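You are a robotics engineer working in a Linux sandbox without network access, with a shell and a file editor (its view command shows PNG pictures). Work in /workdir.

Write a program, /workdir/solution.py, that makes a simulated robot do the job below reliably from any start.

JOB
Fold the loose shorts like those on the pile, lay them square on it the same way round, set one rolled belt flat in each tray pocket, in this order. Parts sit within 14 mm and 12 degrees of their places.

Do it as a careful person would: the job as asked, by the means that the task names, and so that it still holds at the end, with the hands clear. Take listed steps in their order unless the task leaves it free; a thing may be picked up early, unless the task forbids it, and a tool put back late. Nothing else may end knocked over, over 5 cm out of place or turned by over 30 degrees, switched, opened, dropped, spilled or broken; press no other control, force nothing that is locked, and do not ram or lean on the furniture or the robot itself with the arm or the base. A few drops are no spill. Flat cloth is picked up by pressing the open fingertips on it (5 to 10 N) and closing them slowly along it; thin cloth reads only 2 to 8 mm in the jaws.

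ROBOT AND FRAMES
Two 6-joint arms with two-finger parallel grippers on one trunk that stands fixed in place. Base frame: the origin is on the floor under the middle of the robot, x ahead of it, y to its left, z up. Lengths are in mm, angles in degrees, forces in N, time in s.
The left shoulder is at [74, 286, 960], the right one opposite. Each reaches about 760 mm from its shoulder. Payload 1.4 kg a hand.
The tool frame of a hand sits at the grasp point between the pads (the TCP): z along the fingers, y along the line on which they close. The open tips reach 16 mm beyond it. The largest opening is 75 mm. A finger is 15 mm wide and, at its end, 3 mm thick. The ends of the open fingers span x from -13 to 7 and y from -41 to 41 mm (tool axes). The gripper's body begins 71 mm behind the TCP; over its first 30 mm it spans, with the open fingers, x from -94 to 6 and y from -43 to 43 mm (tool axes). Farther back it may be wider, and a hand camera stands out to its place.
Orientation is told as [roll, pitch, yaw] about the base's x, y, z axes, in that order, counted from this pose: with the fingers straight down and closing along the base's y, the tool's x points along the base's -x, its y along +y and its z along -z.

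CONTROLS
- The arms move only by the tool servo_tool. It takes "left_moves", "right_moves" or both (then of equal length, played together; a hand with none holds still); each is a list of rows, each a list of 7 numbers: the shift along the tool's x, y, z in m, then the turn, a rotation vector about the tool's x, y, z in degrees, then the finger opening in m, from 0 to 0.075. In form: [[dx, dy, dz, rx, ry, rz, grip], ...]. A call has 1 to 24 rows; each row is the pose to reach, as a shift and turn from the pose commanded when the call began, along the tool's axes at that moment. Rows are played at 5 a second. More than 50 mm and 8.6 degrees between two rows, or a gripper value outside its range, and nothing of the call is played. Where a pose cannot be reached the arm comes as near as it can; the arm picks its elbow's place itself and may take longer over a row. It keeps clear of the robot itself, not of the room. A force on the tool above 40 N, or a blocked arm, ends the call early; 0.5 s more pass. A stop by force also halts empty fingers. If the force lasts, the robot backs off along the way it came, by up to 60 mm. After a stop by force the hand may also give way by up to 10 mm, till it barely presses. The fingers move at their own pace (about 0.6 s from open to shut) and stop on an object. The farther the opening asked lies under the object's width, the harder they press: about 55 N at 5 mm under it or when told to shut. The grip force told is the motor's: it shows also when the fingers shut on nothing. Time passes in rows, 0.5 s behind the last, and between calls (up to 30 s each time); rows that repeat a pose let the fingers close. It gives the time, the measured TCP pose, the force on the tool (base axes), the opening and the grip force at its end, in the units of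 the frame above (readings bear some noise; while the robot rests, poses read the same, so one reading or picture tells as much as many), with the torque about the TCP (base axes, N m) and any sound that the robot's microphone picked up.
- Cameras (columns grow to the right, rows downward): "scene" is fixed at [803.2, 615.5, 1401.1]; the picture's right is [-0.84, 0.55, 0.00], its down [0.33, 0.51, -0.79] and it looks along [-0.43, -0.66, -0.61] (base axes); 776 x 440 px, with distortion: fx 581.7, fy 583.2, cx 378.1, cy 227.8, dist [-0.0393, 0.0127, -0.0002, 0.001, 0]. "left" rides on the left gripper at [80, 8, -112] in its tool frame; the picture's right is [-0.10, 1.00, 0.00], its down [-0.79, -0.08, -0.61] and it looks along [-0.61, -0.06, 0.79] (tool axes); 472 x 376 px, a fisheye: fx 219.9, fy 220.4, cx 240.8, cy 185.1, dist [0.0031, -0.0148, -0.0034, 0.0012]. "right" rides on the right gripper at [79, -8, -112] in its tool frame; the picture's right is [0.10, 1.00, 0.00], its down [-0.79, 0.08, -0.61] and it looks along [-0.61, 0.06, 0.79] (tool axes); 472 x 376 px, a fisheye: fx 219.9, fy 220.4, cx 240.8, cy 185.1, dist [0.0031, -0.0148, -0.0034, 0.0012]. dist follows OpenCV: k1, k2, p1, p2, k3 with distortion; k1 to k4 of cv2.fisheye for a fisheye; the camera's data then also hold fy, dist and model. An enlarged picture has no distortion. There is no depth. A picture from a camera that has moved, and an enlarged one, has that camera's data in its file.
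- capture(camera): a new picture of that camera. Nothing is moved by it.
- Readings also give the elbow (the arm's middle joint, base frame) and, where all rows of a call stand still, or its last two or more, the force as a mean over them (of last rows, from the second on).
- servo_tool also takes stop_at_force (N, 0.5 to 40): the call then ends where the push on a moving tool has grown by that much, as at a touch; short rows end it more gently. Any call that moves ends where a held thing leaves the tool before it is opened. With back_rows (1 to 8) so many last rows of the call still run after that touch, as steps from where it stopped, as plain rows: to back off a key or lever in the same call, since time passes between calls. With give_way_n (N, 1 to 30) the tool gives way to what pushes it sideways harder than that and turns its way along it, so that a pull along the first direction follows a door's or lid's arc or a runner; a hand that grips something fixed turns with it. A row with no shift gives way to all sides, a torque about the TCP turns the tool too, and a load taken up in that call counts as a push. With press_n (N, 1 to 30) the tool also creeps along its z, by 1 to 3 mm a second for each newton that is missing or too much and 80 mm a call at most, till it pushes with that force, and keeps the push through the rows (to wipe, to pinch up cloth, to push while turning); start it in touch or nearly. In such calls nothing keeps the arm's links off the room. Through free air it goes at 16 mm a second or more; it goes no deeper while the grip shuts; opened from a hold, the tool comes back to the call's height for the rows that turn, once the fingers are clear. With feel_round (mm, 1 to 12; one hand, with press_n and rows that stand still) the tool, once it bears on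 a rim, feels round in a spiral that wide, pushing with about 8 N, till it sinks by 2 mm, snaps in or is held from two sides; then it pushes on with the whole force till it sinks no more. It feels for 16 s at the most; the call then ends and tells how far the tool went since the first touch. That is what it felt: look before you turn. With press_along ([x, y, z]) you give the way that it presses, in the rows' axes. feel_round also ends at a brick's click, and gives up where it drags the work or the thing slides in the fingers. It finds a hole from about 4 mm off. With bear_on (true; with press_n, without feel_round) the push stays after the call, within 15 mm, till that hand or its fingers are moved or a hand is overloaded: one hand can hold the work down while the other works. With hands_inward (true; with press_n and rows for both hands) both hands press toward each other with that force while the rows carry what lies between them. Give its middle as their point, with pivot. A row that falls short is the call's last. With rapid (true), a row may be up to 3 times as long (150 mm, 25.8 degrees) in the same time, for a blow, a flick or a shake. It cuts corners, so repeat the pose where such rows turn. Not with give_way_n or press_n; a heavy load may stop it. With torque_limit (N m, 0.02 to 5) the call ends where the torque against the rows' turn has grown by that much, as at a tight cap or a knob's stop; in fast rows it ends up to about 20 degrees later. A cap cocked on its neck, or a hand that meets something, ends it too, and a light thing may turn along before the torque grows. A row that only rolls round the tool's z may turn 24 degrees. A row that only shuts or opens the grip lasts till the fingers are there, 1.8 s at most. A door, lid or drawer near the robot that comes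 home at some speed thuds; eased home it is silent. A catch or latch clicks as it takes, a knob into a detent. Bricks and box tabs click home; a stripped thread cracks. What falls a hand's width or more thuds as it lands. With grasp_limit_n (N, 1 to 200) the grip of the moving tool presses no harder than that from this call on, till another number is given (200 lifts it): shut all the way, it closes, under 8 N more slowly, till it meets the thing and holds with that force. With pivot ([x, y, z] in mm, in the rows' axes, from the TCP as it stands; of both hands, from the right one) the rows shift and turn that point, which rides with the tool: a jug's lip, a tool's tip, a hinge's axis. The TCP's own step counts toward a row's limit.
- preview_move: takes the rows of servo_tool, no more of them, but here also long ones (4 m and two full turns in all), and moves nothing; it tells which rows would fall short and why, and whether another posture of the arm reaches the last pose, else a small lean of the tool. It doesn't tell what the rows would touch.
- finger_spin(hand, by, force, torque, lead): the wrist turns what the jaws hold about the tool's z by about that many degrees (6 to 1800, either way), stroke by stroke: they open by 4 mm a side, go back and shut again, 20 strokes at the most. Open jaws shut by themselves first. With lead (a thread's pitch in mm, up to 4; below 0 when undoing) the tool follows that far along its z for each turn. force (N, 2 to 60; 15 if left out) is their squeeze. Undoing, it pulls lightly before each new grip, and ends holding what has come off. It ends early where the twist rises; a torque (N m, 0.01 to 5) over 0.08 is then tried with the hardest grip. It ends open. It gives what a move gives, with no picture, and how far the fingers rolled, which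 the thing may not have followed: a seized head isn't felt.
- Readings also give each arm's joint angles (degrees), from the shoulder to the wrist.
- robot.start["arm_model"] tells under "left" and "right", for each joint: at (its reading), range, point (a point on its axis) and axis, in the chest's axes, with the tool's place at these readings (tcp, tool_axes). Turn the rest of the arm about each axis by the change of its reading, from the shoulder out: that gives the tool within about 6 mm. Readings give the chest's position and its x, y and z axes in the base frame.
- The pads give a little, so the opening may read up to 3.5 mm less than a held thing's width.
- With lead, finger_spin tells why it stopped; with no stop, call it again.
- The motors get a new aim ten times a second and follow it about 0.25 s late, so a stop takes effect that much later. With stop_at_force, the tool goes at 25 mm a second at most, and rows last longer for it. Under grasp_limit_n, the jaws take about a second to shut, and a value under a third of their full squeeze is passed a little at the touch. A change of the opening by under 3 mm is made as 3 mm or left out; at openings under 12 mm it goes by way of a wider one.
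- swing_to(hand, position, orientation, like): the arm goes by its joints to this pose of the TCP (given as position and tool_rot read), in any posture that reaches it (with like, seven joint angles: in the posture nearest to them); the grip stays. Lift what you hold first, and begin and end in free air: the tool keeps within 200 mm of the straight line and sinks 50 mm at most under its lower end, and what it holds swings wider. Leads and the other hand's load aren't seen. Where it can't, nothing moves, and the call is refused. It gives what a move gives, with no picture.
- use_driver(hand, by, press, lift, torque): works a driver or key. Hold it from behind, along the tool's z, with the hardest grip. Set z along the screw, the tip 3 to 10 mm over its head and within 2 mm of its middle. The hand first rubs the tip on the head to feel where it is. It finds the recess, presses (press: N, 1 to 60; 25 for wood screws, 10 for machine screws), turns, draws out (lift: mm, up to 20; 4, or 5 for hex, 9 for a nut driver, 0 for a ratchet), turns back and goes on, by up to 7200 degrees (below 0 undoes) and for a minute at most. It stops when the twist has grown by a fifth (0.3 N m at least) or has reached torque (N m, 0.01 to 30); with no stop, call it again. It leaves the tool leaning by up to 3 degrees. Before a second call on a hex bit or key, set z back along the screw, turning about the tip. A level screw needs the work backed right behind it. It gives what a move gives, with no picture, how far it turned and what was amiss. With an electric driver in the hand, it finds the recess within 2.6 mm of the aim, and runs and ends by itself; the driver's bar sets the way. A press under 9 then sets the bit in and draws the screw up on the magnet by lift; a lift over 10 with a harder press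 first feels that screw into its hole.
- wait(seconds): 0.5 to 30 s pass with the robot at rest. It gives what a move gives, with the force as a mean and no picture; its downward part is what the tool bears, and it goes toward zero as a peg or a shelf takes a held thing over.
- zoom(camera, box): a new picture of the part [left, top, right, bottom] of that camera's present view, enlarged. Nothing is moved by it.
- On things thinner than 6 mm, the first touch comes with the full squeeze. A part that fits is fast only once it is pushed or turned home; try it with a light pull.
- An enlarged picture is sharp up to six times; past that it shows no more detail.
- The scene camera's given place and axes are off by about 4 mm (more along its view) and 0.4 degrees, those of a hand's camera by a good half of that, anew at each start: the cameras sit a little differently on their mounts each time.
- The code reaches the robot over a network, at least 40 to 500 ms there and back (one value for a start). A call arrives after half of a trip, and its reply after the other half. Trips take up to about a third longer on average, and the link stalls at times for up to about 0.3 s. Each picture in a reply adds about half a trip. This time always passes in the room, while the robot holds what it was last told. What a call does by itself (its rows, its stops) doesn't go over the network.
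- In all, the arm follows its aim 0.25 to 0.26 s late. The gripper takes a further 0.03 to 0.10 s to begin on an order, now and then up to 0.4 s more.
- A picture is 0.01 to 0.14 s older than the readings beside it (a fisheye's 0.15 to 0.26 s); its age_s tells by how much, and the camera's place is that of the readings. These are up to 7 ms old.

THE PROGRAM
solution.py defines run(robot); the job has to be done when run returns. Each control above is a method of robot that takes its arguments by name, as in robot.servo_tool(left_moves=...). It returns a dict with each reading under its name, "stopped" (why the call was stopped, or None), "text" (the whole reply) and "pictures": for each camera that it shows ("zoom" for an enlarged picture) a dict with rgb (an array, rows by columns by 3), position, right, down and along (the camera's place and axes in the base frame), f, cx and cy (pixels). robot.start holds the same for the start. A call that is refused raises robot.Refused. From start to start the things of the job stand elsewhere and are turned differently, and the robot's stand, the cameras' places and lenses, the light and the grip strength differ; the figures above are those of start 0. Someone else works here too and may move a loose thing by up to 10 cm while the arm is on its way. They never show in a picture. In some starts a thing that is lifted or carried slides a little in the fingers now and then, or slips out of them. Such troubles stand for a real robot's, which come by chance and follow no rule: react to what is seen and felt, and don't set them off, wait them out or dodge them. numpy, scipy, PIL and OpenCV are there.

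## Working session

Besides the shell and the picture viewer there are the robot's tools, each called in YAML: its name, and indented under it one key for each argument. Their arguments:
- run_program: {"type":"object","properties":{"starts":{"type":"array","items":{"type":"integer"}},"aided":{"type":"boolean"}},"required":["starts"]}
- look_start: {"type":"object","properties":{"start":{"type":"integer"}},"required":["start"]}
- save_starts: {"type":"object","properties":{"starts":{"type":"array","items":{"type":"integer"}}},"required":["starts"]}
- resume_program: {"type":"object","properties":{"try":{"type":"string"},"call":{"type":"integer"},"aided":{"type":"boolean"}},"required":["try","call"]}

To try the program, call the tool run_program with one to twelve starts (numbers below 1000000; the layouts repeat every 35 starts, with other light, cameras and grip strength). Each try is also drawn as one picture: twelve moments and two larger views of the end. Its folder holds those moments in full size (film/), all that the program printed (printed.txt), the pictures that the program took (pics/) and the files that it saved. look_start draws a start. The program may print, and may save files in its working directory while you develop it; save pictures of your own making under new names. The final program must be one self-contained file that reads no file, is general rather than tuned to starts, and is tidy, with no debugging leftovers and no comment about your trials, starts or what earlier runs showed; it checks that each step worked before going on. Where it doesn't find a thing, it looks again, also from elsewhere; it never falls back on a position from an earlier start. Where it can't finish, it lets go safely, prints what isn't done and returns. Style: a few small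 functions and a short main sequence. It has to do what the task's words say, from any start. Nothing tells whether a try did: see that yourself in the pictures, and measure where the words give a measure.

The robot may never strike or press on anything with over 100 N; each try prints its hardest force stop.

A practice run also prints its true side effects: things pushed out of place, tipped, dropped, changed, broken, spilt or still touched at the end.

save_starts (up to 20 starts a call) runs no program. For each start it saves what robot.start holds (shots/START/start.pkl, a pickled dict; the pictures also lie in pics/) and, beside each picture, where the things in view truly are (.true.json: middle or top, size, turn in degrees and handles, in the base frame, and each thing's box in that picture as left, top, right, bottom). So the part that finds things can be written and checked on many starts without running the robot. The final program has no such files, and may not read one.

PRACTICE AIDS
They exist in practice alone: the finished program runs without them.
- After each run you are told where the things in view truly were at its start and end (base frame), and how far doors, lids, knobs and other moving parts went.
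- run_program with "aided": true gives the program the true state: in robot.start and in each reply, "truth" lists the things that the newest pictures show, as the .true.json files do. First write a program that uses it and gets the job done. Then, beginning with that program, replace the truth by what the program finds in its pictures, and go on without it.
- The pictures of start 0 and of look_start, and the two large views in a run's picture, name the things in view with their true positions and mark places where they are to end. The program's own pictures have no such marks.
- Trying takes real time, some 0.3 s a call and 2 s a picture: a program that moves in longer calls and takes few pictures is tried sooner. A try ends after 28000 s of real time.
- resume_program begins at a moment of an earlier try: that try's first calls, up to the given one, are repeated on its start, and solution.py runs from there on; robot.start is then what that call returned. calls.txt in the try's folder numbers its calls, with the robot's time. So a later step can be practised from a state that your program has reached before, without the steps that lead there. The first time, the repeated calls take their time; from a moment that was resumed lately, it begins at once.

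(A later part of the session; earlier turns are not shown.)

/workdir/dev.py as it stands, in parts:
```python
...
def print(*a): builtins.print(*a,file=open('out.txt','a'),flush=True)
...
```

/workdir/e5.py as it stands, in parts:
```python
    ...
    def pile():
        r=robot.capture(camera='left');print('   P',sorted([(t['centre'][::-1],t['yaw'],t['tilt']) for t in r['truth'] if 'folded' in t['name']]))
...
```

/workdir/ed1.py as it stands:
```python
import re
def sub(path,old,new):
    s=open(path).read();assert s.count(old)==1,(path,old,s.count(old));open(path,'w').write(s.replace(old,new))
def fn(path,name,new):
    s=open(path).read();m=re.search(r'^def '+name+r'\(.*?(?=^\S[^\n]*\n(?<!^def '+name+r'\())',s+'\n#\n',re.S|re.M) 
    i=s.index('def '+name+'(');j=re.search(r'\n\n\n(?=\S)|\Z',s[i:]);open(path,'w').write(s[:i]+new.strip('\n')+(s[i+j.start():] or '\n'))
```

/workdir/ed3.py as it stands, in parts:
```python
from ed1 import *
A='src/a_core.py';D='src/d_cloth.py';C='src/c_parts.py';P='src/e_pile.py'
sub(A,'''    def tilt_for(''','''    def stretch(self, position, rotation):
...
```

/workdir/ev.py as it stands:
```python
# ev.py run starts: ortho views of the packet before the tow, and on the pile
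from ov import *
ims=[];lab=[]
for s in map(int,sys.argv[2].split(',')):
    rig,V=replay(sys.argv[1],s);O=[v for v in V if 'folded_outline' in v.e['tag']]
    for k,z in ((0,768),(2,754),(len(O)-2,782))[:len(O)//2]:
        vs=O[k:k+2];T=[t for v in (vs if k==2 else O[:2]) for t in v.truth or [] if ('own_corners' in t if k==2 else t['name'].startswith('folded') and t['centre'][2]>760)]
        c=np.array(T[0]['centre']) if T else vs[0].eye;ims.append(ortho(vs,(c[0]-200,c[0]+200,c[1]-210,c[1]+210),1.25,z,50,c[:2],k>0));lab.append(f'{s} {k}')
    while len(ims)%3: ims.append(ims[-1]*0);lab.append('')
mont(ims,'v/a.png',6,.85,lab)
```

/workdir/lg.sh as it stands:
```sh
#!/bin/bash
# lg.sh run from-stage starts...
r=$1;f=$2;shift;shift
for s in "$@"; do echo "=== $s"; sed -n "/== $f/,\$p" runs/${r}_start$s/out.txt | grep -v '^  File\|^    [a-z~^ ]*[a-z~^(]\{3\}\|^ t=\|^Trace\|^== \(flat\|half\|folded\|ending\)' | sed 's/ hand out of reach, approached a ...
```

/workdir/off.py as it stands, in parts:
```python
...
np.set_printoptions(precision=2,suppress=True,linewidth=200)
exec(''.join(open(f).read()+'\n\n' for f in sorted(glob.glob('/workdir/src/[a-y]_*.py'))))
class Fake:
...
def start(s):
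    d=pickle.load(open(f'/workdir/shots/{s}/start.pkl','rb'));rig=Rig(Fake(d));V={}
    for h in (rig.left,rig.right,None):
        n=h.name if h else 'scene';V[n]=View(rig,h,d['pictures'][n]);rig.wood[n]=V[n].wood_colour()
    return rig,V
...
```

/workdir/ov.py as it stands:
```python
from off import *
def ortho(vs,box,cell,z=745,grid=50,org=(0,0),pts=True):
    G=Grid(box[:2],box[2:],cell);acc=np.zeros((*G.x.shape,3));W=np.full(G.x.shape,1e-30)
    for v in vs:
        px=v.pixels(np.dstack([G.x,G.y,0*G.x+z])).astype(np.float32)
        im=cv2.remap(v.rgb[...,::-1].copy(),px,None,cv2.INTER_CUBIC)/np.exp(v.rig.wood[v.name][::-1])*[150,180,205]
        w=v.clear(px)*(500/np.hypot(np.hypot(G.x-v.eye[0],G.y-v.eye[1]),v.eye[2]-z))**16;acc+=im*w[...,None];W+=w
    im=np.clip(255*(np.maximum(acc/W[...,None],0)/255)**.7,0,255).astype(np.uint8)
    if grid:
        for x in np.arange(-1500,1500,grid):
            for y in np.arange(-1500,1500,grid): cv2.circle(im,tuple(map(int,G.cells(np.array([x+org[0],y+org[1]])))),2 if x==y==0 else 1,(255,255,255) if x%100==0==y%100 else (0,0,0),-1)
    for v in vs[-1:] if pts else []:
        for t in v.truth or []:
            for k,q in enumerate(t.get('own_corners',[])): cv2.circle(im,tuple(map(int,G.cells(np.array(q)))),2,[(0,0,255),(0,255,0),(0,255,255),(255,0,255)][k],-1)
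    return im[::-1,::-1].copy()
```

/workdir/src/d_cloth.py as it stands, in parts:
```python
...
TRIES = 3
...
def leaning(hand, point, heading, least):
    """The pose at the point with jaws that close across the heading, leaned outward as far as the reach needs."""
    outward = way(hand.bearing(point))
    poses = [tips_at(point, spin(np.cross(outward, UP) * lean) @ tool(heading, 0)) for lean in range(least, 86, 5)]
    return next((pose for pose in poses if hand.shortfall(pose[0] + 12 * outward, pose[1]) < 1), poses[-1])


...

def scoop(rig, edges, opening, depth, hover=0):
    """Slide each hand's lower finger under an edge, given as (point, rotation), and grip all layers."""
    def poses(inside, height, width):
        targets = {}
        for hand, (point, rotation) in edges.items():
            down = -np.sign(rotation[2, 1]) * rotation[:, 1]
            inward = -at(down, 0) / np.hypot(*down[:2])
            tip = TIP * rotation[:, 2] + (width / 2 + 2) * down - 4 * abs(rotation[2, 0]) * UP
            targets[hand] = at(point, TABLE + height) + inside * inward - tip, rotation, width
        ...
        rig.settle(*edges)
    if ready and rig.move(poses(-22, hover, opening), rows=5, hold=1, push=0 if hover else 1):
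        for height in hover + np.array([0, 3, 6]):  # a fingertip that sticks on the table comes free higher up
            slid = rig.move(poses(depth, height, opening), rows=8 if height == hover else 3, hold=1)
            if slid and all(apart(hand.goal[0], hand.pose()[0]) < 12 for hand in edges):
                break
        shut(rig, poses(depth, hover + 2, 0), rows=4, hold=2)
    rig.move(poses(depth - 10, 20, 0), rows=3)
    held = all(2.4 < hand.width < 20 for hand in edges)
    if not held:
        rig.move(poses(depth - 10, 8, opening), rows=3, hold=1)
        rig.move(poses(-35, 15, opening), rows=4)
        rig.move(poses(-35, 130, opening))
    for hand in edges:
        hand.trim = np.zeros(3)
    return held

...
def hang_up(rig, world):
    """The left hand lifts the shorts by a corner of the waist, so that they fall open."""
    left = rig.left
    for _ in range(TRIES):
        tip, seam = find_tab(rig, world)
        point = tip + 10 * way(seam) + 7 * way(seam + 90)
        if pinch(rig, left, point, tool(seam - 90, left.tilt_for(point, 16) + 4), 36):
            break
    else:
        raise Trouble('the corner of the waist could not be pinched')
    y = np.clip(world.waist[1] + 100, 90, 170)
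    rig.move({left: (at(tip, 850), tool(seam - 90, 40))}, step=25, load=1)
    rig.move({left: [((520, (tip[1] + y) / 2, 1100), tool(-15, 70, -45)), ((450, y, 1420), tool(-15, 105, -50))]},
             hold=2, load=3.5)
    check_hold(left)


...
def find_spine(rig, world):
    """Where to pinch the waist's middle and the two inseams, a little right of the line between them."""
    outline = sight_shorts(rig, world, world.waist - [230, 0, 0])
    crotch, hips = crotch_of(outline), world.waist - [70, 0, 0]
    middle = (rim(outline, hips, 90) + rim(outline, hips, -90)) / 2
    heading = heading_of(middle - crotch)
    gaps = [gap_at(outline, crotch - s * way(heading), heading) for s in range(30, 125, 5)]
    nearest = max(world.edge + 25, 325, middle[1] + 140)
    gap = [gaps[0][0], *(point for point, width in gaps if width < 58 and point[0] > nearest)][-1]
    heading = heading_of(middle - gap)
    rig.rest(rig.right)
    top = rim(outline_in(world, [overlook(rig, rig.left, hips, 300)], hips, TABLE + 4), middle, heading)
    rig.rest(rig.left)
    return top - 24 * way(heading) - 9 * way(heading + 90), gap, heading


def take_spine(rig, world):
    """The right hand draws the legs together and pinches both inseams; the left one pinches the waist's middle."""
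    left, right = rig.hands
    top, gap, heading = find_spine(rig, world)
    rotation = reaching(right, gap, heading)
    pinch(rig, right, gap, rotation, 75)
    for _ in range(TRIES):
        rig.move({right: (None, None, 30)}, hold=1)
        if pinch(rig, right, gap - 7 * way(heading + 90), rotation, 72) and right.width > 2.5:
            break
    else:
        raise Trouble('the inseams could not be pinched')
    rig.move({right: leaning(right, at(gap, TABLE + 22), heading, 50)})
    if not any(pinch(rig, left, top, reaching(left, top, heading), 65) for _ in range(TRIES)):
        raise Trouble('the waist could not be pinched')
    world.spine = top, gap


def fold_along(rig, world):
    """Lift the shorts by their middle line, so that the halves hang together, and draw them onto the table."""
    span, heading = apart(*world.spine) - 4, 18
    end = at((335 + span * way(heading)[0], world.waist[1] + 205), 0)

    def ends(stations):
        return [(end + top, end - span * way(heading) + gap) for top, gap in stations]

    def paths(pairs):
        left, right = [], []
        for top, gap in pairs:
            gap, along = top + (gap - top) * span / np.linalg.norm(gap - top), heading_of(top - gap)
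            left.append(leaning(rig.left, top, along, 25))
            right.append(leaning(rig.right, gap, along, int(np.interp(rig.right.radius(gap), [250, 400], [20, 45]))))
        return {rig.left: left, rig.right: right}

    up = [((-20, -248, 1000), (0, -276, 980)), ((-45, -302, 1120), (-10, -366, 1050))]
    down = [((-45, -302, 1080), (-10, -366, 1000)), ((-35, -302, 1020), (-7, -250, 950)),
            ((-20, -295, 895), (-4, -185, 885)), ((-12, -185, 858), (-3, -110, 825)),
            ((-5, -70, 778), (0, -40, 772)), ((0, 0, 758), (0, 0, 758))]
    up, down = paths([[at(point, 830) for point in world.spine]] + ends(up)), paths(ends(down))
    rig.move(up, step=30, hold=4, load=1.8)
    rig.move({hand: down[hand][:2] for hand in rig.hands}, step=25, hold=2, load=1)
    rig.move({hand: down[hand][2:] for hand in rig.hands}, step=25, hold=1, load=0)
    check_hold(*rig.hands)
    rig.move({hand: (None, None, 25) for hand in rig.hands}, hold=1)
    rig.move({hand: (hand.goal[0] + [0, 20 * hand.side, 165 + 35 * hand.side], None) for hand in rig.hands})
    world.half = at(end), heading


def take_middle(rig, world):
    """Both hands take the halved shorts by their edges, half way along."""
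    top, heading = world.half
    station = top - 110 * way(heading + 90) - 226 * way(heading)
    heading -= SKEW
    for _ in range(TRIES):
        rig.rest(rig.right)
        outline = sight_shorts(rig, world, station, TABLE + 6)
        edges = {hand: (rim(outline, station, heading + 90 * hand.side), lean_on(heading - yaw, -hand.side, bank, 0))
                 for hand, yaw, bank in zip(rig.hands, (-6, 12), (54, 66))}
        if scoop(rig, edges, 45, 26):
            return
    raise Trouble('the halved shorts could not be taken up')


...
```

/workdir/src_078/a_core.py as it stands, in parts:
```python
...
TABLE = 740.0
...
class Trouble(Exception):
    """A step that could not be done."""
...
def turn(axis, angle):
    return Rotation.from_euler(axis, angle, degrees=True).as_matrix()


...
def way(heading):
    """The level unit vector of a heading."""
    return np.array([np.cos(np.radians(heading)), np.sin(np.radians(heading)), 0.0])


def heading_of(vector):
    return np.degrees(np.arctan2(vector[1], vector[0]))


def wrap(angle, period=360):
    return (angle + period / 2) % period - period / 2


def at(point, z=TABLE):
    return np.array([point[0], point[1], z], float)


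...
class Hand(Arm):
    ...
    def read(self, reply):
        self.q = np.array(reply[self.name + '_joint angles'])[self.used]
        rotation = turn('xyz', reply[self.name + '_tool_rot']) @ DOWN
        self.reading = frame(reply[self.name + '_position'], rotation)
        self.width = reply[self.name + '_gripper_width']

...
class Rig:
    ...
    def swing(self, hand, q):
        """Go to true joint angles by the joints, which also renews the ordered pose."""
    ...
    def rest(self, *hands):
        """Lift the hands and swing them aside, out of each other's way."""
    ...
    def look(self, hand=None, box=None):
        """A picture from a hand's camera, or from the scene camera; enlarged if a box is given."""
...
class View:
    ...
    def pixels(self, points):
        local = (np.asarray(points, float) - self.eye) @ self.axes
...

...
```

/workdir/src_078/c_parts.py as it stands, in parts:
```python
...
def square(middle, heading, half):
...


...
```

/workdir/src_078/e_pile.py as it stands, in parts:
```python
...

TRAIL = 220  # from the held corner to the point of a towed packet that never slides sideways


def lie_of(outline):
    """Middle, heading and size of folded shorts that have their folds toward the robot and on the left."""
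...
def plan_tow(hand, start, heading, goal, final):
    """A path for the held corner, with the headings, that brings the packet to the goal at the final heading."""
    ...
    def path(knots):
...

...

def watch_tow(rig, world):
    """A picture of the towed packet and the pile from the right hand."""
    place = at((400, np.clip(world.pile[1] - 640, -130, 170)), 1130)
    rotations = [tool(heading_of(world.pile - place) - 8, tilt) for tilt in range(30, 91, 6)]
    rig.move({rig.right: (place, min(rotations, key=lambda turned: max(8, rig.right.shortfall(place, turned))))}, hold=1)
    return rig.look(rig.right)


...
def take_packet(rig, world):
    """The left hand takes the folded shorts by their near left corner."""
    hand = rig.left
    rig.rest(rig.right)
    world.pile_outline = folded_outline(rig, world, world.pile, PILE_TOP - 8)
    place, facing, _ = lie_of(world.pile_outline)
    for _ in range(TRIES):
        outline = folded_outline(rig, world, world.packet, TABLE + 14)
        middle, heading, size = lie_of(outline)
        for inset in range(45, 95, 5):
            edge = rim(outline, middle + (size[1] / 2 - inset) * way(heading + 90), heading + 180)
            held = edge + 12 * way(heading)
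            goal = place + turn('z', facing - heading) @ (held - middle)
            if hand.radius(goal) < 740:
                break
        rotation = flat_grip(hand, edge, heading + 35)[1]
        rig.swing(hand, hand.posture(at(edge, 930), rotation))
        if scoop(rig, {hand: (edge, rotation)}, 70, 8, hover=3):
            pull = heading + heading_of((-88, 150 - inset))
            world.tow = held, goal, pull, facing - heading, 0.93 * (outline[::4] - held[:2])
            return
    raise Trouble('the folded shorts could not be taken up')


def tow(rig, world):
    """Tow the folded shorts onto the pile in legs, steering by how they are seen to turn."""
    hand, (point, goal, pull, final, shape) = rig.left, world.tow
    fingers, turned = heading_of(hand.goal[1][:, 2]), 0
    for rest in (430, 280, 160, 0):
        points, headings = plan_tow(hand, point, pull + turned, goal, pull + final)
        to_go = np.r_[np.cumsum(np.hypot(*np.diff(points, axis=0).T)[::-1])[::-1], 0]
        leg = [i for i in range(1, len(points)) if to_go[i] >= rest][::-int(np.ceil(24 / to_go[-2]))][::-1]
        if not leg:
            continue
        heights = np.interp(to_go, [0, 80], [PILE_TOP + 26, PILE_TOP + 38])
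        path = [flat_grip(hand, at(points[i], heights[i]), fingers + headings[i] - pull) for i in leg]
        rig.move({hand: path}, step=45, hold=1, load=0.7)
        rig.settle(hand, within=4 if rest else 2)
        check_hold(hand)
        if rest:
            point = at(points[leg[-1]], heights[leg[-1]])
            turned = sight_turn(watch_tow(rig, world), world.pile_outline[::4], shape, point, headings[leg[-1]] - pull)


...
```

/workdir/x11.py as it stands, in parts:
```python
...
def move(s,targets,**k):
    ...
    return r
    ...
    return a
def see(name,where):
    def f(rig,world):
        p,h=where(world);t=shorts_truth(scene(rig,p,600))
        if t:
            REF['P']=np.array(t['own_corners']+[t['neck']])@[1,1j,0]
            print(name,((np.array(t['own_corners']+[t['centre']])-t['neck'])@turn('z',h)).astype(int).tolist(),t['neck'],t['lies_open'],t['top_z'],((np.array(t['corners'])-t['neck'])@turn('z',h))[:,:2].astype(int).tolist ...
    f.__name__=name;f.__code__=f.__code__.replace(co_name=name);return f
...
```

```bash
cd /workdir && cat > t55.py <<'EOF'
from off import *
rig,V=start(0);L=rig.left
im=np.full((1300,1800,3),255,np.uint8)
for k,(px,py,u) in enumerate([(532,429,-3),(502,572,-5),(626,642,-1),(391,665,5),(446,727,-23),(412,791,23),(507,856,-2),(414,927,8)]):
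    st=np.array([378,np.clip(py-540,-30,150)+90.]);goal=np.array([px,py,740.])+turn('z',u)@[-122,105,0]
    pts,hs=plan_tow(L,st,130,goal,130+u);to_go=np.r_[np.cumsum(np.hypot(*np.diff(pts,axis=0).T)[::-1])[::-1],0]
    print((px,py,u),'len %.0f'%to_go[0],'maxx %.0f'%pts[:,0].max(),'end',(pts[-1]-goal[:2]).round(),'%.1f'%(hs[-1]-130-u),[(pts[i].astype(int).tolist(),int(hs[i]-130)) for i in [np.flatnonzero(to_go>=r)[-1] for r in (430,280,160,80)]],'steer',wrap(heading_of(np.diff(pts,axis=0).T)-hs[:-1])[::3].astype(int))
EOF
python3 t55.py; cat > /tmp/e.py <<'EOF'
import sys; sys.path.insert(0,'/workdir')
from ed1 import *
E='src/e_pile.py'
sub(E,'''TRAIL = 220  # from the held corner to the point of a towed packet that never slides sideways


''','')
fn(E,'trail','''
def left_to_go(path):
    return np.r_[np.cumsum(np.hypot(*np.diff(path, axis=0).T)[::-1])[::-1], 0]


def trail(path, heading):
    """The headings that a towed packet takes: it swings into line fast on the table, slowly on the pile."""
    headings = [heading]
    for step, on_table in zip(np.diff(path, axis=0), np.interp(left_to_go(path), [100, 400], [0, 1])):
        share, course = np.degrees(np.hypot(*step) / (290 - 190 * on_table)), heading_of(step) + 13 * on_table
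        middle = headings[-1] + share / 2 * np.sin(np.radians(course - headings[-1]))
        headings.append(headings[-1] + share * np.sin(np.radians(course - middle)))
    return np.array(headings)
''')
sub(E,"to_go = np.r_[np.cumsum(np.hypot(*np.diff(points, axis=0).T)[::-1])[::-1], 0]","to_go = left_to_go(points)")
fn(E,'watch_tow','''
def watch_tow(rig, world):
    """A picture of the towed packet and the pile from the right hand, held high beside them."""
    share = np.interp(world.pile[1], [430, 850], [0, 1])
    rig.swing(rig.right, np.array([30, 30, 55, 30, 55, -112]) + share * np.array([35, 0, 0, -5, 25, 0]))
    return rig.look(rig.right)
''')
EOF
python3 /tmp/e.py; echo; python3 t55.py
```

```text
(532, 429, -3) len 744 maxx 648 end [0. 0.] -0.1 [([588, 271], -62), ([643, 392], -61), ([581, 486], -40), ([525, 521], -27)] steer [-60 -60 -51 -30  10  40  52  58]
(502, 572, -5) len 757 maxx 605 end [0. 0.] -0.1 [([574, 361], -58), ([600, 492], -54), ([541, 605], -36), ([490, 649], -24)] steer [-58 -59 -47 -24   8  30  39  45]
(626, 642, -1) len 934 maxx 764 end [-0.  0.] -0.2 [([758, 472], -83), ([743, 605], -60), ([670, 700], -37), ([596, 741], -21)] steer [-61 -62 -55 -30  18  45  50  56]
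(391, 665, 5) len 729 maxx 526 end [0. 0.] -0.1 [([517, 459], -47), ([504, 594], -40), ([421, 694], -22), ([362, 731], -12)] steer [-60 -55 -39 -15  13  30  36  39]
(446, 727, -23) len 672 maxx 482 end [0. 0.] -0.0 [([461, 454], -37), ([481, 587], -42), ([450, 720], -34), ([415, 798], -28)] steer [-60 -44 -29 -13   3  13  16  16]
(412, 791, 23) len 949 maxx 618 end [0. 0.] -0.1 [([615, 652], -55), ([539, 785], -32), ([432, 851], -11), ([347, 863], 4)] steer [-60 -54 -35  -9  23  39  44  51]
(507, 856, -2) len 935 maxx 650 end [-0. -0.] -0.0 [([649, 637], -61), ([611, 778], -43), ([534, 875], -25), ([466, 928], -14)] steer [-60 -55 -38 -14  15  33  36  35]
(414, 927, 8) len 1013 maxx 618 end [-0. -0.] -0.0 [([608, 739], -50), ([548, 845], -34), ([447, 935], -15), ([366, 982], -3)] steer [-60 -49 -29  -7  20  35  35  31]

(532, 429, -3) len 752 maxx 652 end [0. 0.] -0.0 [([629, 236], -83), ([640, 358], -49), ([558, 473], -23), ([493, 516], -13)] steer [-60 -59 -44 -19  20  33  33  38]
(502, 572, -5) len 754 maxx 609 end [0. 0.] -0.0 [([593, 332], -70), ([592, 468], -38), ([538, 563], -22), ([485, 620], -15)] steer [-58 -57 -38 -14  15  23  22  24]
(626, 642, -1) len 885 maxx 742 end [0. 0.] -0.0 [([735, 438], -78), ([724, 569], -40), ([657, 669], -21), ([589, 720], -11)] steer [-60 -57 -38 -15  17  27  27  34]
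(391, 665, 5) len 718 maxx 533 end [0. 0.] -0.0 [([524, 437], -55), ([488, 588], -22), ([415, 663], -8), ([355, 707], -2)] steer [-60 -49 -29  -8  16  22  21  20]
(446, 727, -23) len 663 maxx 471 end [ 0. -0.] -0.0 [([455, 447], -41), ([466, 604], -33), ([435, 711], -26), ([404, 792], -24)] steer [-60 -35 -20  -9   0   6   7   5]
(412, 791, 23) len 904 maxx 611 end [0. 0.] -0.0 [([609, 617], -45), ([536, 740], -9), ([431, 810], 6), ([347, 836], 14)] steer [-60 -44 -25  -7  17  21  19  25]
(507, 856, -2) len 890 maxx 620 end [0. 0.] -0.0 [([619, 617], -50), ([583, 755], -23), ([514, 856], -12), ([454, 916], -7)] steer [-60 -44 -26  -9   9  13  13  16]
(414, 927, 8) len 949 maxx 570 end [0. 0.] -0.0 [([567, 698], -37), ([506, 835], -12), ([421, 926], -1), ([352, 975], 3)] steer [-60 -35 -19  -6   7  10  11  15]
```

```bash
cd /workdir && cat > /tmp/e.py <<'EOF'
import sys; sys.path.insert(0,'/workdir')
from ed1 import *
E='src/e_pile.py';D='src/d_cloth.py'
sub(E,"(430, 280, 160, 0)","(430, 280, 170, 85, 0)")
sub(E,"goal = place + turn('z', facing - heading) @ (held - middle)","goal = place + turn('z', facing - heading) @ (held - middle) + 5 * way(facing + 90)  # the underside lags")
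sub(E,"""    hand = rig.left
    rig.rest(rig.right)
    world.pile_outline""","""    hand = rig.left
    rig.move({rig.right: (None, None, 0)})
    rig.rest(rig.right)
    world.pile_outline""")
sub(D,"def scoop(rig, edges, opening, depth, hover=0):","def scoop(rig, edges, opening, depth, hover=0, thinnest=3.3):")
sub(D,"held = all(2.4 < hand.width < 20 for hand in edges)","held = all(thinnest < hand.width < 20 for hand in edges)")
sub(D,"""    for _ in range(TRIES):
        rig.rest(rig.right)
        outline = sight_shorts""","""    for depth, thinnest in ((28, 3.3), (34, 3.3), (40, 3.3), (40, 2.4)):
        rig.rest(rig.right)
        outline = sight_shorts""")
sub(D,"if scoop(rig, edges, 45, 26):","if scoop(rig, edges, 45, depth, thinnest=thinnest):")
sub(D,"middle[1] + 140)","middle[1] + 155)")
sub(D,"""    rig.move({right: leaning(right, at(gap, TABLE + 22), heading, 50)})
""","""    if not any(rig.move({right: leaning(right, at(gap + [x, 0, 0], TABLE + 22), heading, 50)}) for x in (12, 25, 40)):
        raise Trouble('the right hand could not lean out of the way')
""")
sub(D,"[[at(point, 830) for point in world.spine]]","[[at(point + [15, 0, 0], 830) for point in world.spine]]")
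s=open('x11.py').read()
s=s.replace("def see(name","""_watch=watch_tow
def watch_tow(rig,world):
    v=_watch(rig,world);held=rig.left.goal[0]
    p=v.pixels(np.r_[square(world.pile,0,190),square(held+[130,-130,0],0,230)]);lo,hi=np.clip(p.min(0),0,[470,374]),np.clip(p.max(0),2,[472,376])
    try: rig.look(rig.right,[int(x) for x in (*lo,*hi)])
    except Exception as e: print(e)
    return v
def see(name""")
open('x11.py','w').write(s)
EOF
python3 /tmp/e.py && ./mk.py x11.py && python3 t55.py | head -2
```

```text
(532, 429, -3) len 752 maxx 652 end [0. 0.] -0.0 [([629, 236], -83), ([640, 358], -49), ([558, 473], -23), ([493, 516], -13)] steer [-60 -59 -44 -19  20  33  33  38]
(502, 572, -5) len 754 maxx 609 end [0. 0.] -0.0 [([593, 332], -70), ([592, 468], -38), ([538, 563], -22), ([485, 620], -15)] steer [-58 -57 -38 -14  15  23  22  24]
```

run_program:
  starts: [40,39,49,12,27,31]
  aided: true

```text
start 40: the program ran to its end; ended at 617 s after 424 calls; force stops 0; side effects: none; picture: runs/086_start40/film.png
truly, at the start (base frame, mm): blue work shorts middle [489.0, 44.0, 773.0], its own corners (two of the hem, then the upper outer ends) [[443.0, 60.0, 741.0], [441.0, -54.0, 741.0], [548.0, -76.0, 747.0], [583.0, 44.0, 742.0]], the middle of its top edge [511.0, -30.0, 741.0], 18% lying open; orange tray middle [680.0, -356.0, 751.0], turned -85.0 degrees; rolled belt middle [352.0, -369.0, 758.0], turned -151.0 degrees; rolled belt middle [323.0, -481.0, 758.0], turned -66.0 degrees; rolled belt middle [530.0, -169.0, 758.0], turned -95.0 degrees; rolled belt middle [359.0, -256.0, 758.0], turned -165.0 degrees; clip body middle [320.0, -560.0, 759.0], turned -86.0 degrees; clip body middle [405.0, -564.0, 759.0], turned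 -97.0 degrees; clip body middle [490.0, -568.0, 759.0], turned -81.0 degrees; lot tag middle [565.0, -560.0, 759.0], turned -82.0 degrees
truly, at the end (base frame, mm): blue work shorts middle [514.0, 447.0, 783.0], its own corners (two of the hem, then the upper outer ends) [[584.0, 277.0, 786.0], [578.0, 281.0, 773.0], [633.0, 406.0, 817.0], [649.0, 387.0, 790.0]], the middle of its top edge [662.0, 552.0, 782.0], 30% lying open; orange tray middle [680.0, -356.0, 751.0], turned -85.0 degrees; rolled belt middle [642.0, -398.0, 762.0], turned -145.0 degrees; rolled belt middle [637.0, -325.0, 762.0], turned -33.0 degrees; rolled belt middle [715.0, -389.0, 762.0], turned -118.0 degrees; rolled belt middle [711.0, -319.0, 762.0], turned -175.0 degrees; clip body middle [320.0, -560.0, 759.0], turned -86.0 degrees; clip body middle [405.0, -564.0, 759.0], turned -97.0 degrees; clip body middle [490.0, -568.0, 759.0], turned -81.0 degrees; lot tag middle [565.0, -560.0, 759.0], turned -82.0 degrees; folded work shorts middle [531.0, 429.0, 764.0], turned -92.0 degrees; folded work shorts middle [523.0, 420.0, 748.0], turned -95.0 degrees

start 39: the program ran to its end; ended at 471 s after 326 calls; force stops 1, the hardest at 40 N; side effects: work shorts is still touched; picture: runs/086_start39/film.png
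truly, at the start (base frame, mm): blue work shorts middle [482.0, 461.0, 773.0], its own corners (two of the hem, then the upper outer ends) [[434.0, 459.0, 741.0], [472.0, 351.0, 741.0], [580.0, 368.0, 747.0], [570.0, 494.0, 742.0]], the middle of its top edge [529.0, 399.0, 741.0], 18% lying open; orange tray middle [530.0, 102.0, 751.0], turned -158.0 degrees; rolled belt middle [285.0, 20.0, 758.0], turned -75.0 degrees; rolled belt middle [454.0, -127.0, 758.0], turned 79.0 degrees; rolled belt middle [346.0, 235.0, 758.0], turned 89.0 degrees; rolled belt middle [377.0, 70.0, 758.0], turned 173.0 degrees; clip body middle [270.0, -210.0, 759.0], turned -86.0 degrees; clip body middle [355.0, -214.0, 759.0], turned -97.0 degrees; clip body middle [440.0, -218.0, 759.0], turned -81.0 degrees; lot tag middle [515.0, -210.0, 759.0], turned -82.0 degrees
truly, at the end (base frame, mm): blue work shorts middle [492.0, 178.0, 745.0], its own corners (two of the hem, then the upper outer ends) [[297.0, 403.0, 741.0], [254.0, -79.0, 755.0], [712.0, -16.0, 754.0], [732.0, 348.0, 750.0]], the middle of its top edge [712.0, 165.0, 742.0], 90% lying open; orange tray middle [679.0, -194.0, 751.0], turned -180.0 degrees; rolled belt middle [510.0, -335.0, 758.0], turned -134.0 degrees; rolled belt middle [508.0, -419.0, 758.0], turned 40.0 degrees; clip body middle [270.0, -210.0, 759.0], turned -86.0 degrees; clip body middle [355.0, -214.0, 759.0], turned -97.0 degrees; clip body middle [440.0, -218.0, 759.0], turned -81.0 degrees; lot tag middle [515.0, -210.0, 759.0], turned -82.0 degrees
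le "solution.py", line 1283, in take_spine
    raise Trouble('the inseams could not be pinched')
<run_path>.Trouble: the inseams could not be pinched

start 49: the program ran to its end; ended at 747 s after 527 calls; force stops 0; side effects: none; picture: runs/086_start49/film.png
truly, at the start (base frame, mm): blue work shorts middle [492.0, 488.0, 773.0], its own corners (two of the hem, then the upper outer ends) [[444.0, 482.0, 741.0], [493.0, 378.0, 741.0], [598.0, 406.0, 747.0], [576.0, 529.0, 742.0]], the middle of its top edge [544.0, 431.0, 741.0], 18% lying open; orange tray middle [658.0, 125.0, 751.0], turned -70.0 degrees; rolled belt middle [300.0, 254.0, 758.0], turned 9.0 degrees; rolled belt middle [263.0, -30.0, 758.0], turned 149.0 degrees; rolled belt middle [369.0, 88.0, 758.0], turned -110.0 degrees; rolled belt middle [509.0, -71.0, 758.0], turned -16.0 degrees; looped wire rope middle [280.0, -465.0, 759.0], turned -90.0 degrees; rope rest middle [280.0, -450.0, 747.0], turned -90.0 degrees; clip body middle [355.0, -164.0, 759.0], turned -97.0 degrees; clip body middle [270.0, -160.0, 759.0], turned -86.0 degrees; clip body middle [440.0, -168.0, 759.0], turned -81.0 degrees; lot tag middle [515.0, -160.0, 759.0], turned -82.0 degrees; leaflet middle [689.0, -450.0, 873.0], turned -90.0 degrees; clip saddle middle [275.0, -730.0, 744.0], turned -96.0 degrees; clip saddle middle [360.0, -730.0, 744.0], turned -85.0 degrees; clip saddle middle [445.0, -730.0, 744.0], turned -93.0 degrees
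truly, at the end (base frame, mm): blue work shorts middle [424.0, 952.0, 788.0], its own corners (two of the hem, then the upper outer ends) [[578.0, 961.0, 746.0], [438.0, 765.0, 773.0], [515.0, 843.0, 793.0], [558.0, 981.0, 778.0]], the middle of its top edge [534.0, 1015.0, 813.0], 27% lying open; orange tray middle [650.0, 126.0, 751.0], turned -69.0 degrees; rolled belt middle [669.0, 169.0, 762.0], turned -8.0 degrees; rolled belt middle [628.0, 78.0, 762.0], turned 132.0 degrees; rolled belt middle [602.0, 144.0, 762.0], turned -113.0 degrees; rolled belt middle [695.0, 106.0, 762.0], turned -16.0 degrees; looped wire rope middle [280.0, -465.0, 759.0], turned -90.0 degrees; rope rest middle [280.0, -450.0, 747.0], turned -90.0 degrees; leaflet middle [691.0, -461.0, 873.0], turned -90.0 degrees; clip body middle [355.0, -164.0, 759.0], turned -97.0 degrees; clip body middle [440.0, -168.0, 759.0], turned -81.0 degrees; clip saddle middle [360.0, -730.0, 744.0], turned -85.0 degrees

start 12: the program ran to its end; ended at 613 s after 473 calls; force stops 0; side effects: none; picture: runs/086_start12/film.png
truly, at the start (base frame, mm): blue work shorts middle [535.0, 284.0, 773.0], its own corners (two of the hem, then the upper outer ends) [[490.0, 301.0, 741.0], [485.0, 187.0, 741.0], [592.0, 163.0, 747.0], [629.0, 282.0, 742.0]], the middle of its top edge [555.0, 210.0, 741.0], 18% lying open; orange tray middle [747.0, -97.0, 751.0], turned -113.0 degrees; rolled belt middle [395.0, -151.0, 758.0], turned -91.0 degrees; rolled belt middle [405.0, -302.0, 758.0], turned 138.0 degrees; rolled belt middle [400.0, 39.0, 758.0], turned 73.0 degrees; rolled belt middle [551.0, -195.0, 758.0], turned 5.0 degrees; clip body middle [370.0, -410.0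, 759.0], turned -86.0 degrees; clip body middle [455.0, -414.0, 759.0], turned -97.0 degrees; clip body middle [540.0, -418.0, 759.0], turned -81.0 degrees; lot tag middle [615.0, -410.0, 759.0], turned -82.0 degrees
truly, at the end (base frame, mm): blue work shorts middle [543.0, 686.0, 784.0], its own corners (two of the hem, then the upper outer ends) [[674.0, 556.0, 767.0], [631.0, 529.0, 785.0], [666.0, 643.0, 806.0], [643.0, 660.0, 776.0]], the middle of its top edge [663.0, 808.0, 784.0], 30% lying open; orange tray middle [741.0, -90.0, 751.0], turned -109.0 degrees; rolled belt middle [718.0, -41.0, 762.0], turned -80.0 degrees; rolled belt middle [694.0, -109.0, 762.0], turned 164.0 degrees; rolled belt middle [765.0, -136.0, 762.0], turned 53.0 degrees; rolled belt middle [790.0, -68.0, 762.0], turned 23.0 degrees; clip body middle [370.0, -410.0, 759.0], turned -86.0 degrees; clip body middle [455.0, -414.0, 759.0], turned -97.0 degrees; clip body middle [540.0, -418.0, 759.0], turned -81.0 degrees; looped wire rope middle [380.0, -715.0, 759.0], turned -90.0 degrees; lot tag middle [615.0, -410.0, 759.0], turned -82.0 degrees; rope rest middle [380.0, -700.0, 747.0], turned -90.0 degrees; folded work shorts middle [555.0, 661.0, 764.0], turned -88.0 degrees; folded work shorts middle [549.0, 647.0, 748.0], turned -91.0 degrees

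start 27: the program ran to its end; ended at 756 s after 562 calls; force stops 0; side effects: none; picture: runs/086_start27/film.png
truly, at the start (base frame, mm): blue work shorts middle [439.0, 445.0, 773.0], its own corners (two of the hem, then the upper outer ends) [[391.0, 454.0, 741.0], [406.0, 340.0, 741.0], [515.0, 334.0, 747.0], [532.0, 458.0, 742.0]], the middle of its top edge [471.0, 374.0, 741.0], 18% lying open; orange tray middle [638.0, -7.0, 751.0], turned -34.0 degrees; rolled belt middle [449.0, 199.0, 758.0], turned -86.0 degrees; rolled belt middle [281.0, -120.0, 758.0], turned 133.0 degrees; rolled belt middle [395.0, 19.0, 758.0], turned -23.0 degrees; rolled belt middle [283.0, -32.0, 758.0], turned -89.0 degrees; looped wire rope middle [280.0, -515.0, 759.0], turned -90.0 degrees; rope rest middle [280.0, -500.0, 747.0], turned -90.0 degrees; clip body middle [270.0, -210.0, 759.0], turned -86.0 degrees; clip body middle [355.0, -214.0, 759.0], turned -97.0 degrees; clip body middle [440.0, -218.0, 759.0], turned -81.0 degrees; lot tag middle [515.0, -210.0, 759.0], turned -82.0 degrees; leaflet middle [689.0, -500.0, 873.0], turned -90.0 degrees; clip saddle middle [275.0, -780.0, 744.0], turned -96.0 degrees; clip saddle middle [360.0, -780.0, 744.0], turned -85.0 degrees
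truly, at the end (base frame, mm): blue work shorts middle [472.0, 848.0, 786.0], its own corners (two of the hem, then the upper outer ends) [[550.0, 689.0, 785.0], [516.0, 670.0, 785.0], [585.0, 779.0, 818.0], [563.0, 794.0, 777.0]], the middle of its top edge [629.0, 941.0, 783.0], 30% lying open; orange tray middle [638.0, -12.0, 751.0], turned -35.0 degrees; rolled belt middle [685.0, -7.0, 762.0], turned -115.0 degrees; rolled belt middle [590.0, -20.0, 762.0], turned 118.0 degrees; rolled belt middle [627.0, 37.0, 762.0], turned -40.0 degrees; rolled belt middle [643.0, -65.0, 762.0], turned -119.0 degrees; looped wire rope middle [280.0, -515.0, 759.0], turned -90.0 degrees; rope rest middle [280.0, -500.0, 747.0], turned -90.0 degrees; clip body middle [355.0, -214.0, 759.0], turned -97.0 degrees; clip body middle [440.0, -218.0, 759.0], turned -81.0 degrees; clip body middle [270.0, -210.0, 759.0], turned -86.0 degrees; lot tag middle [515.0, -210.0, 759.0], turned -82.0 degrees; leaflet middle [707.0, -517.0, 873.0], turned -94.0 degrees

start 31: the program ran to its end; ended at 785 s after 520 calls; force stops 0; side effects: none; picture: runs/086_start31/film.png
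truly, at the start (base frame, mm): blue work shorts middle [517.0, 449.0, 773.0], its own corners (two of the hem, then the upper outer ends) [[476.0, 476.0, 741.0], [446.0, 365.0, 741.0], [545.0, 318.0, 747.0], [608.0, 427.0, 742.0]], the middle of its top edge [520.0, 372.0, 741.0], 18% lying open; orange tray middle [565.0, 185.0, 751.0], turned -83.0 degrees; rolled belt middle [392.0, 267.0, 758.0], turned -95.0 degrees; rolled belt middle [324.0, -1.0, 758.0], turned 100.0 degrees; rolled belt middle [356.0, 89.0, 758.0], turned -64.0 degrees; rolled belt middle [379.0, -128.0, 758.0], turned 81.0 degrees; clip body middle [320.0, -210.0, 759.0], turned -86.0 degrees; clip body middle [405.0, -214.0, 759.0], turned -97.0 degrees; clip body middle [490.0, -218.0, 759.0], turned -81.0 degrees; lot tag middle [565.0, -210.0, 759.0], turned -82.0 degrees
truly, at the end (base frame, mm): blue work shorts middle [473.0, 797.0, 783.0], its own corners (two of the hem, then the upper outer ends) [[550.0, 631.0, 775.0], [468.0, 613.0, 774.0], [598.0, 729.0, 810.0], [572.0, 719.0, 781.0]], the middle of its top edge [639.0, 880.0, 776.0], 32% lying open; orange tray middle [560.0, 190.0, 751.0], turned -81.0 degrees; rolled belt middle [591.0, 236.0, 762.0], turned -103.0 degrees; rolled belt middle [604.0, 162.0, 762.0], turned 102.0 degrees; rolled belt middle [520.0, 228.0, 762.0], turned -65.0 degrees; rolled belt middle [531.0, 153.0, 762.0], turned 108.0 degrees; looped wire rope middle [330.0, -515.0, 759.0], turned -90.0 degrees; rope rest middle [330.0, -500.0, 747.0], turned -90.0 degrees; clip body middle [405.0, -214.0, 759.0], turned -97.0 degrees; clip body middle [320.0, -210.0, 759.0], turned -86.0 degrees; clip body middle [490.0, -218.0, 759.0], turned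 -81.0 degrees; lot tag middle [565.0, -210.0, 759.0], turned -82.0 degrees
```

```bash
cd /workdir; for s in 40 49 12 27 31; do echo "--- $s"; grep -E "^(flat|half|folded|RESULT|TROUBLE|turn)|lie_of|!!|scoop|^      w" runs/086_start$s/out.txt | sed -z 's/\n      w/ w/g' | cut -c1-230; done; ./lg.sh 086 take_spine 39; python3 ev.py 086 40,49,12,27,31
```

```text
--- 40
      w 3.1 74.5 w 3.1 6.5
flat [[-413, 249, 1], [-454, -266, 15], [-3, -159, 28], [5, 192, 5], [-227, 11, 3]] [714.0, -17.0, 742.0] 0.91 772.0 [[2, 199], [-445, 250], [-457, -269], [0, -169]] w 0.0 1.7 w 0.0 4.0 w 4.8 4.0
half [[-479, -212, -10], [-489, -188, 12], [-21, -160, 10], [-50, -104, -10], [-239, -88, -2]] [699.0, 205.0, 751.0] 0.46 774.0 [[0, 9], [-444, 33], [-479, -225], [-20, -167]]
387 scoop ( {left:([461.3 157.9 740. ] R) right:([508.3 -83.9 740. ] R)} 45 28) -> True w 6.7 4.4
folded [[-62, -268, 0], [-80, -237, -10], [-17, -148, 40], [-8, -162, 2], [-146, -114, 1]] [637.0, 92.0, 751.0] 0.29 791.0 [[0, 10], [-261, 10], [-264, -249], [-66, -278]]
420 lie_of (..) -> ([528.2 432.9 740. ] -2.7 [268.6 298.3])
430 lie_of (..) -> ([498.3 -35.2 740. ] 0.3 [267.1 290. ])
444 scoop ( {left:([368.  64. 740.] R)} 70 8) -> True w 7.3 0.0
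turn expected -84.0 seen -74.0 rigid -66.1 [630.4 241.4 810. ]
turn expected -45.1 seen -43.1 rigid -36.1 [650.4 372.6 810. ]
turn expected -18.8 seen -15.8 rigid -11.7 [563.8 442.4 810. ]
turn expected 1.7 seen -1.3 rigid 5.1 [453.5 467.3 810. ]
479 lie_of (..) -> ([528.2 432.9 740. ] -2.7 [268.6 298.3])
501 lie_of (..) -> ([521.8 428.5 740. ] -3.3 [269.9 307.2])
RESULT centre [-18, 17, 19] corners [[-126, 154, 35], [-142, -103, 12], [55, -163, 17], [127, 137, 14]] own [[58, -150, 22], [52, -146, 9], [103, -19, 53], [119, -38, 26]] neck [127, 127, 18] 817.0 0.3 [531.0, 429.0, 764.0] -92.0
--- 49
   !! 154.0 servo_tool stopped in row 1 (right hand): the held thing left the tool; the commanded pose is now the measured one []
   !! 200.0 servo_tool stopped in row 3 (right hand): the held thing left the tool; the commanded pose is now the measured one [] w 3.9 30.2 w 2.2 3.9
flat [[-444, 249, 20], [-402, -262, 0], [5, -181, 20], [5, 183, 3], [-219, -4, 3]] [727.0, 199.0, 742.0] 0.89 787.0 [[-1, 188], [-444, 249], [-402, -275], [5, -181]] w 0.0 0.6 w 0.0 3.4 w 7.3 3.4
half [[-484, -209, -18], [-475, -220, 2], [-12, -172, 1], [-35, -142, -19], [-237, -99, -12]] [686.0, 416.0, 760.0] 0.48 776.0 [[0, 0], [-444, 40], [-486, -222], [-12, -172]]
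448 scoop ( {left:([451.8 373.2 740. ] R) right:([502.5 112.5 740. ] R)} 45 28) -> True w 4.8 7.6
folded [[-53, -8, -44], [-67, -266, -31], [4, -176, -41], [15, -15, -40], [-115, -75, -28]] [626.0, 277.0, 785.0] 0.35 793.0 [[-11, 53], [-256, 0], [-236, -280], [-68, -269]]
475 lie_of (..) -> ([410.5 938.1 740. ] 6.7 [276.3 315.2])
485 lie_of (..) -> ([496.8 178.8 740. ] 13.6 [317.5 355.3])
498 scoop ( {left:([367.1 237.6 740. ] R)} 70 8) -> True w 3.9 0.0
turn expected -38.8 seen -48.8 rigid -49.6 [663.8 742.9 810. ]
turn expected -22.6 seen -29.6 rigid -29.9 [556. 860. 810.]
turn expected -20.3 seen -11.3 rigid -12.4 [462.3 930.8 810. ]
turn expected -9.8 seen 0.2 rigid -3.5 [380.9 975.7 810. ]
546 lie_of (..) -> ([410.5 938.1 740. ] 6.7 [276.3 315.2])
562 lie_of (..) -> ([422.3 929.6 740. ] 6.4 [305.7 319.3])
RESULT centre [16, 24, 24] corners [[134, 120, 26], [-116, 133, 26], [-97, -139, 15], [141, -48, -1]] own [[169, 9, -18], [0, -163, 9], [89, -98, 29], [153, 31, 14]] neck [134, 69, 49] 821.0 0.27 [412.0, 926.0, 764.0] -81.0
   !! 634.1 servo_tool stopped in row 3 (right hand): the held thing left the tool; the commanded pose is now the measured one []
--- 12
      w 3.1 30.1 w 3.1 3.6
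flat [[-463, 291, 10], [-468, -250, 4], [-9, -166, 12], [3, 197, 6], [-233, 19, 1]] [727.0, 102.0, 742.0] 0.92 763.0 [[-2, 203], [-463, 291], [-468, -250], [-9, -174]] w 0.0 1.9 w 0.0 3.8 w 5.0 3.8
half [[-497, -207, -12], [-480, -227, 1], [-15, -164, -3], [-50, -113, -13], [-239, -96, -7]] [698.0, 334.0, 754.0] 0.49 769.0 [[3, 7], [-445, 40], [-481, -232], [-16, -172]]
367 scoop ( {left:([472.6 298.1 740. ] R) right:([524.2  32.8 740. ] R)} 45 28) -> True w 11.4 8.2
folded [[-20, -239, -8], [-53, -260, -1], [2, -168, 15], [-32, -137, -3], [-131, -118, 3]] [621.0, 268.0, 750.0] 0.29 779.0 [[2, 9], [-251, -4], [-225, -278], [-22, -245]]
398 lie_of (..) -> ([551.3 667.3 740. ] 1.7 [273.  301.2])
406 lie_of (..) -> ([492.2 136.9 740. ] 3.0 [264.2 288.4])
418 scoop ( {left:([357.7 229.1 740. ] R)} 70 8) -> True w 7.9 0.0
turn expected -83.4 seen -81.4 rigid -72.4 [670.4 457.3 810. ]
turn expected -39.4 seen -40.4 rigid -37.0 [672.9 608.8 810. ]
turn expected -18.6 seen -18.6 rigid -14.1 [589.3 682.9 810. ]
turn expected -5.9 seen -12.9 rigid 0.6 [502.  718.8 810. ]
450 lie_of (..) -> ([551.3 667.3 740. ] 1.7 [273.  301.2])
469 lie_of (..) -> ([549.3 671.  740. ] 4.0 [269.9 298.1])
RESULT centre [-11, 25, 20] corners [[114, 151, 16], [-131, 148, 35], [-123, -109, 14], [115, -109, 3]] own [[115, -109, 3], [71, -135, 21], [110, -22, 42], [88, -4, 12]] neck [113, 143, 20] 813.0 0.3 [555.0, 661.0, 764.0] -88.0
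--- 27
      w 2.6 30.1 w 2.2 5.8
flat [[-435, 244, -1], [-433, -226, 0], [-6, -170, 19], [2, 195, 5], [-230, 10, 3]] [733.0, 150.0, 742.0] 0.91 780.0 [[2, 195], [-450, 251], [-455, -244], [-2, -175]] w 0.0 2.2 w 0.0 3.5 w 5.8 3.5
half [[-488, -197, -13], [-479, -232, -3], [-13, -168, 6], [-57, -119, -14], [-240, -100, -7]] [704.0, 377.0, 755.0] 0.49 768.0 [[1, 0], [-436, 48], [-480, -241], [-13, -173]]
456 scoop ( {left:([476.3 334.8 740. ] R) right:([528.   68.8 740. ] R)} 45 28) -> False w 44.8 44.8
477 scoop ( {left:([479.3 319.5 740. ] R) right:([527.2  73.  740. ] R)} 45 34) -> True w 4.8 4.5
folded [[-19, -261, 1], [-62, -282, -10], [7, -175, 13], [-35, -149, -8], [-133, -129, 1]] [611.0, 293.0, 752.0] 0.3 784.0 [[0, 0], [-251, -15], [-247, -271], [-21, -266]]
503 lie_of (..) -> ([489.6 843.6 740. ] -3.3 [268.9 304. ])
512 lie_of (..) -> ([482.7 145.2 740. ] 3.0 [261.1 297.9])
525 scoop ( {left:([350.1 242.4 740. ] R)} 70 8) -> True w 8.0 0.0
turn expected -55.0 seen -62.0 rigid -59.5 [603.3 606.3 810. ]
turn expected -33.4 seen -41.4 rigid -41.2 [591.3 748.5 810. ]
turn expected -23.5 seen -17.5 rigid -19.7 [526.7 867.6 810. ]
turn expected 0.7 seen -0.3 rigid 1.1 [419.1 880.4 810. ]
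560 lie_of (..) -> ([489.6 843.6 740. ] -3.3 [268.9 304. ])
576 lie_of (..) -> ([478.6 832.2 740. ] -6.5 [273.  324.1])
RESULT centre [-15, 8, 22] corners [[-112, 148, 23], [-149, -111, 19], [64, -154, 10], [138, 107, 19]] own [[68, -148, 21], [35, -168, 21], [100, -57, 54], [78, -42, 13]] neck [138, 107, 19] 818.0 0.3 [487.0, 839.0, 764.0] -92.0
   !! 608.5 servo_tool stopped in row 3 (right hand): the held thing left the tool; the commanded pose is now the measured one []
--- 31
      w 2.3 30.4 w 2.3 2.5
flat [[-456, 302, 14], [-454, -264, 15], [-6, -164, 26], [8, 194, 5], [-227, 19, 2]] [724.0, 149.0, 742.0] 0.93 770.0 [[3, 201], [-459, 306], [-456, -265], [-3, -170]] w 0.0 0.0 w 0.0 3.7 w 6.4 3.5
half [[-501, -204, -9], [-483, -239, 2], [-17, -163, 25], [-33, -164, -9], [-245, -101, -7]] [707.0, 379.0, 754.0] 0.5 780.0 [[0, 0], [-447, 44], [-483, -239], [-14, -168]]
459 scoop ( {left:([471.3 336.6 740. ] R) right:([523.4  68.7 740. ] R)} 45 28) -> True w 4.8 4.1
folded [[-29, -256, 5], [-117, -263, -2], [4, -159, 30], [-32, -171, 4], [-143, -121, 9]] [628.0, 269.0, 744.0] 0.31 783.0 [[0, 0], [-253, 1], [-256, -282], [-32, -267]]
487 lie_of (..) -> ([486.5 776.8 740. ] -10.5 [269.1 301.8])
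497 lie_of (..) -> ([490.7 133.4 740. ] 1.0 [273.6 298.1])
511 scoop ( {left:([359.9 235.2 740. ] R)} 70 8) -> True w 3.9 0.0
turn expected -60.0 seen -62.0 rigid -62.6 [564.3 507.1 810. ]
turn expected -32.2 seen -39.2 rigid -36.5 [560.3 673.1 810. ]
turn expected -29.8 seen -19.8 rigid -19.7 [531.4 782.9 810. ]
turn expected -0.0 seen -2.0 rigid 0.6 [407.6 821.1 810. ]
549 lie_of (..) -> ([486.5 776.8 740. ] -10.5 [269.1 301.8])
566 lie_of (..) -> ([477.4 773.8 740. ] -16.1 [278.6 313.4])
RESULT centre [-21, 20, 19] corners [[-123, 158, 25], [-158, -116, 12], [81, -142, 4], [128, 130, 12]] own [[84, -130, 11], [6, -162, 10], [114, -26, 46], [90, -40, 17]] neck [128, 130, 12] 810.0 0.32 [490.0, 774.0, 764.0] -100.0
   !! 635.2 servo_tool stopped in row 1 (right hand): the held thing left the tool; the commanded pose is now the measured one []
=== 39
== take_spine t 409.6 real 1199
426 find_spine ( ) -> ([681.9 169.3] [336. 183.] -0.8)
   !! 437.1  None ["right: row 4 (row 4: the arm would meet the robots body; short by 5.0 mm and 1.0 degrees)"]
439 pinch ( right [336. 183.] R 75) -> False w 0.0 74.9
   !! 443.2  None ["right: row 3 (row 3: the arm would meet the robots body; short by 4.0 mm and 0.0 degrees)"]
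445 pinch ( right [335.9 176. ] R 72) -> False w 0.0 71.8
   !! 455.4  None ["right: row 4 (row 4: the arm would meet the robots body; short by 8.0 mm and 1.0 degrees)"]
457 pinch ( right [335.9 176. ] R 72) -> False w 0.0 71.5
   !! 468.0  None ["right: row 4 (row 4: the arm would meet the robots body; short by 7.0 mm and 1.0 degrees)"]
470 pinch ( right [335.9 176. ] R 72) -> False w 0.0 72.5
<run_path>.Trouble: the inseams could not be pinched
```

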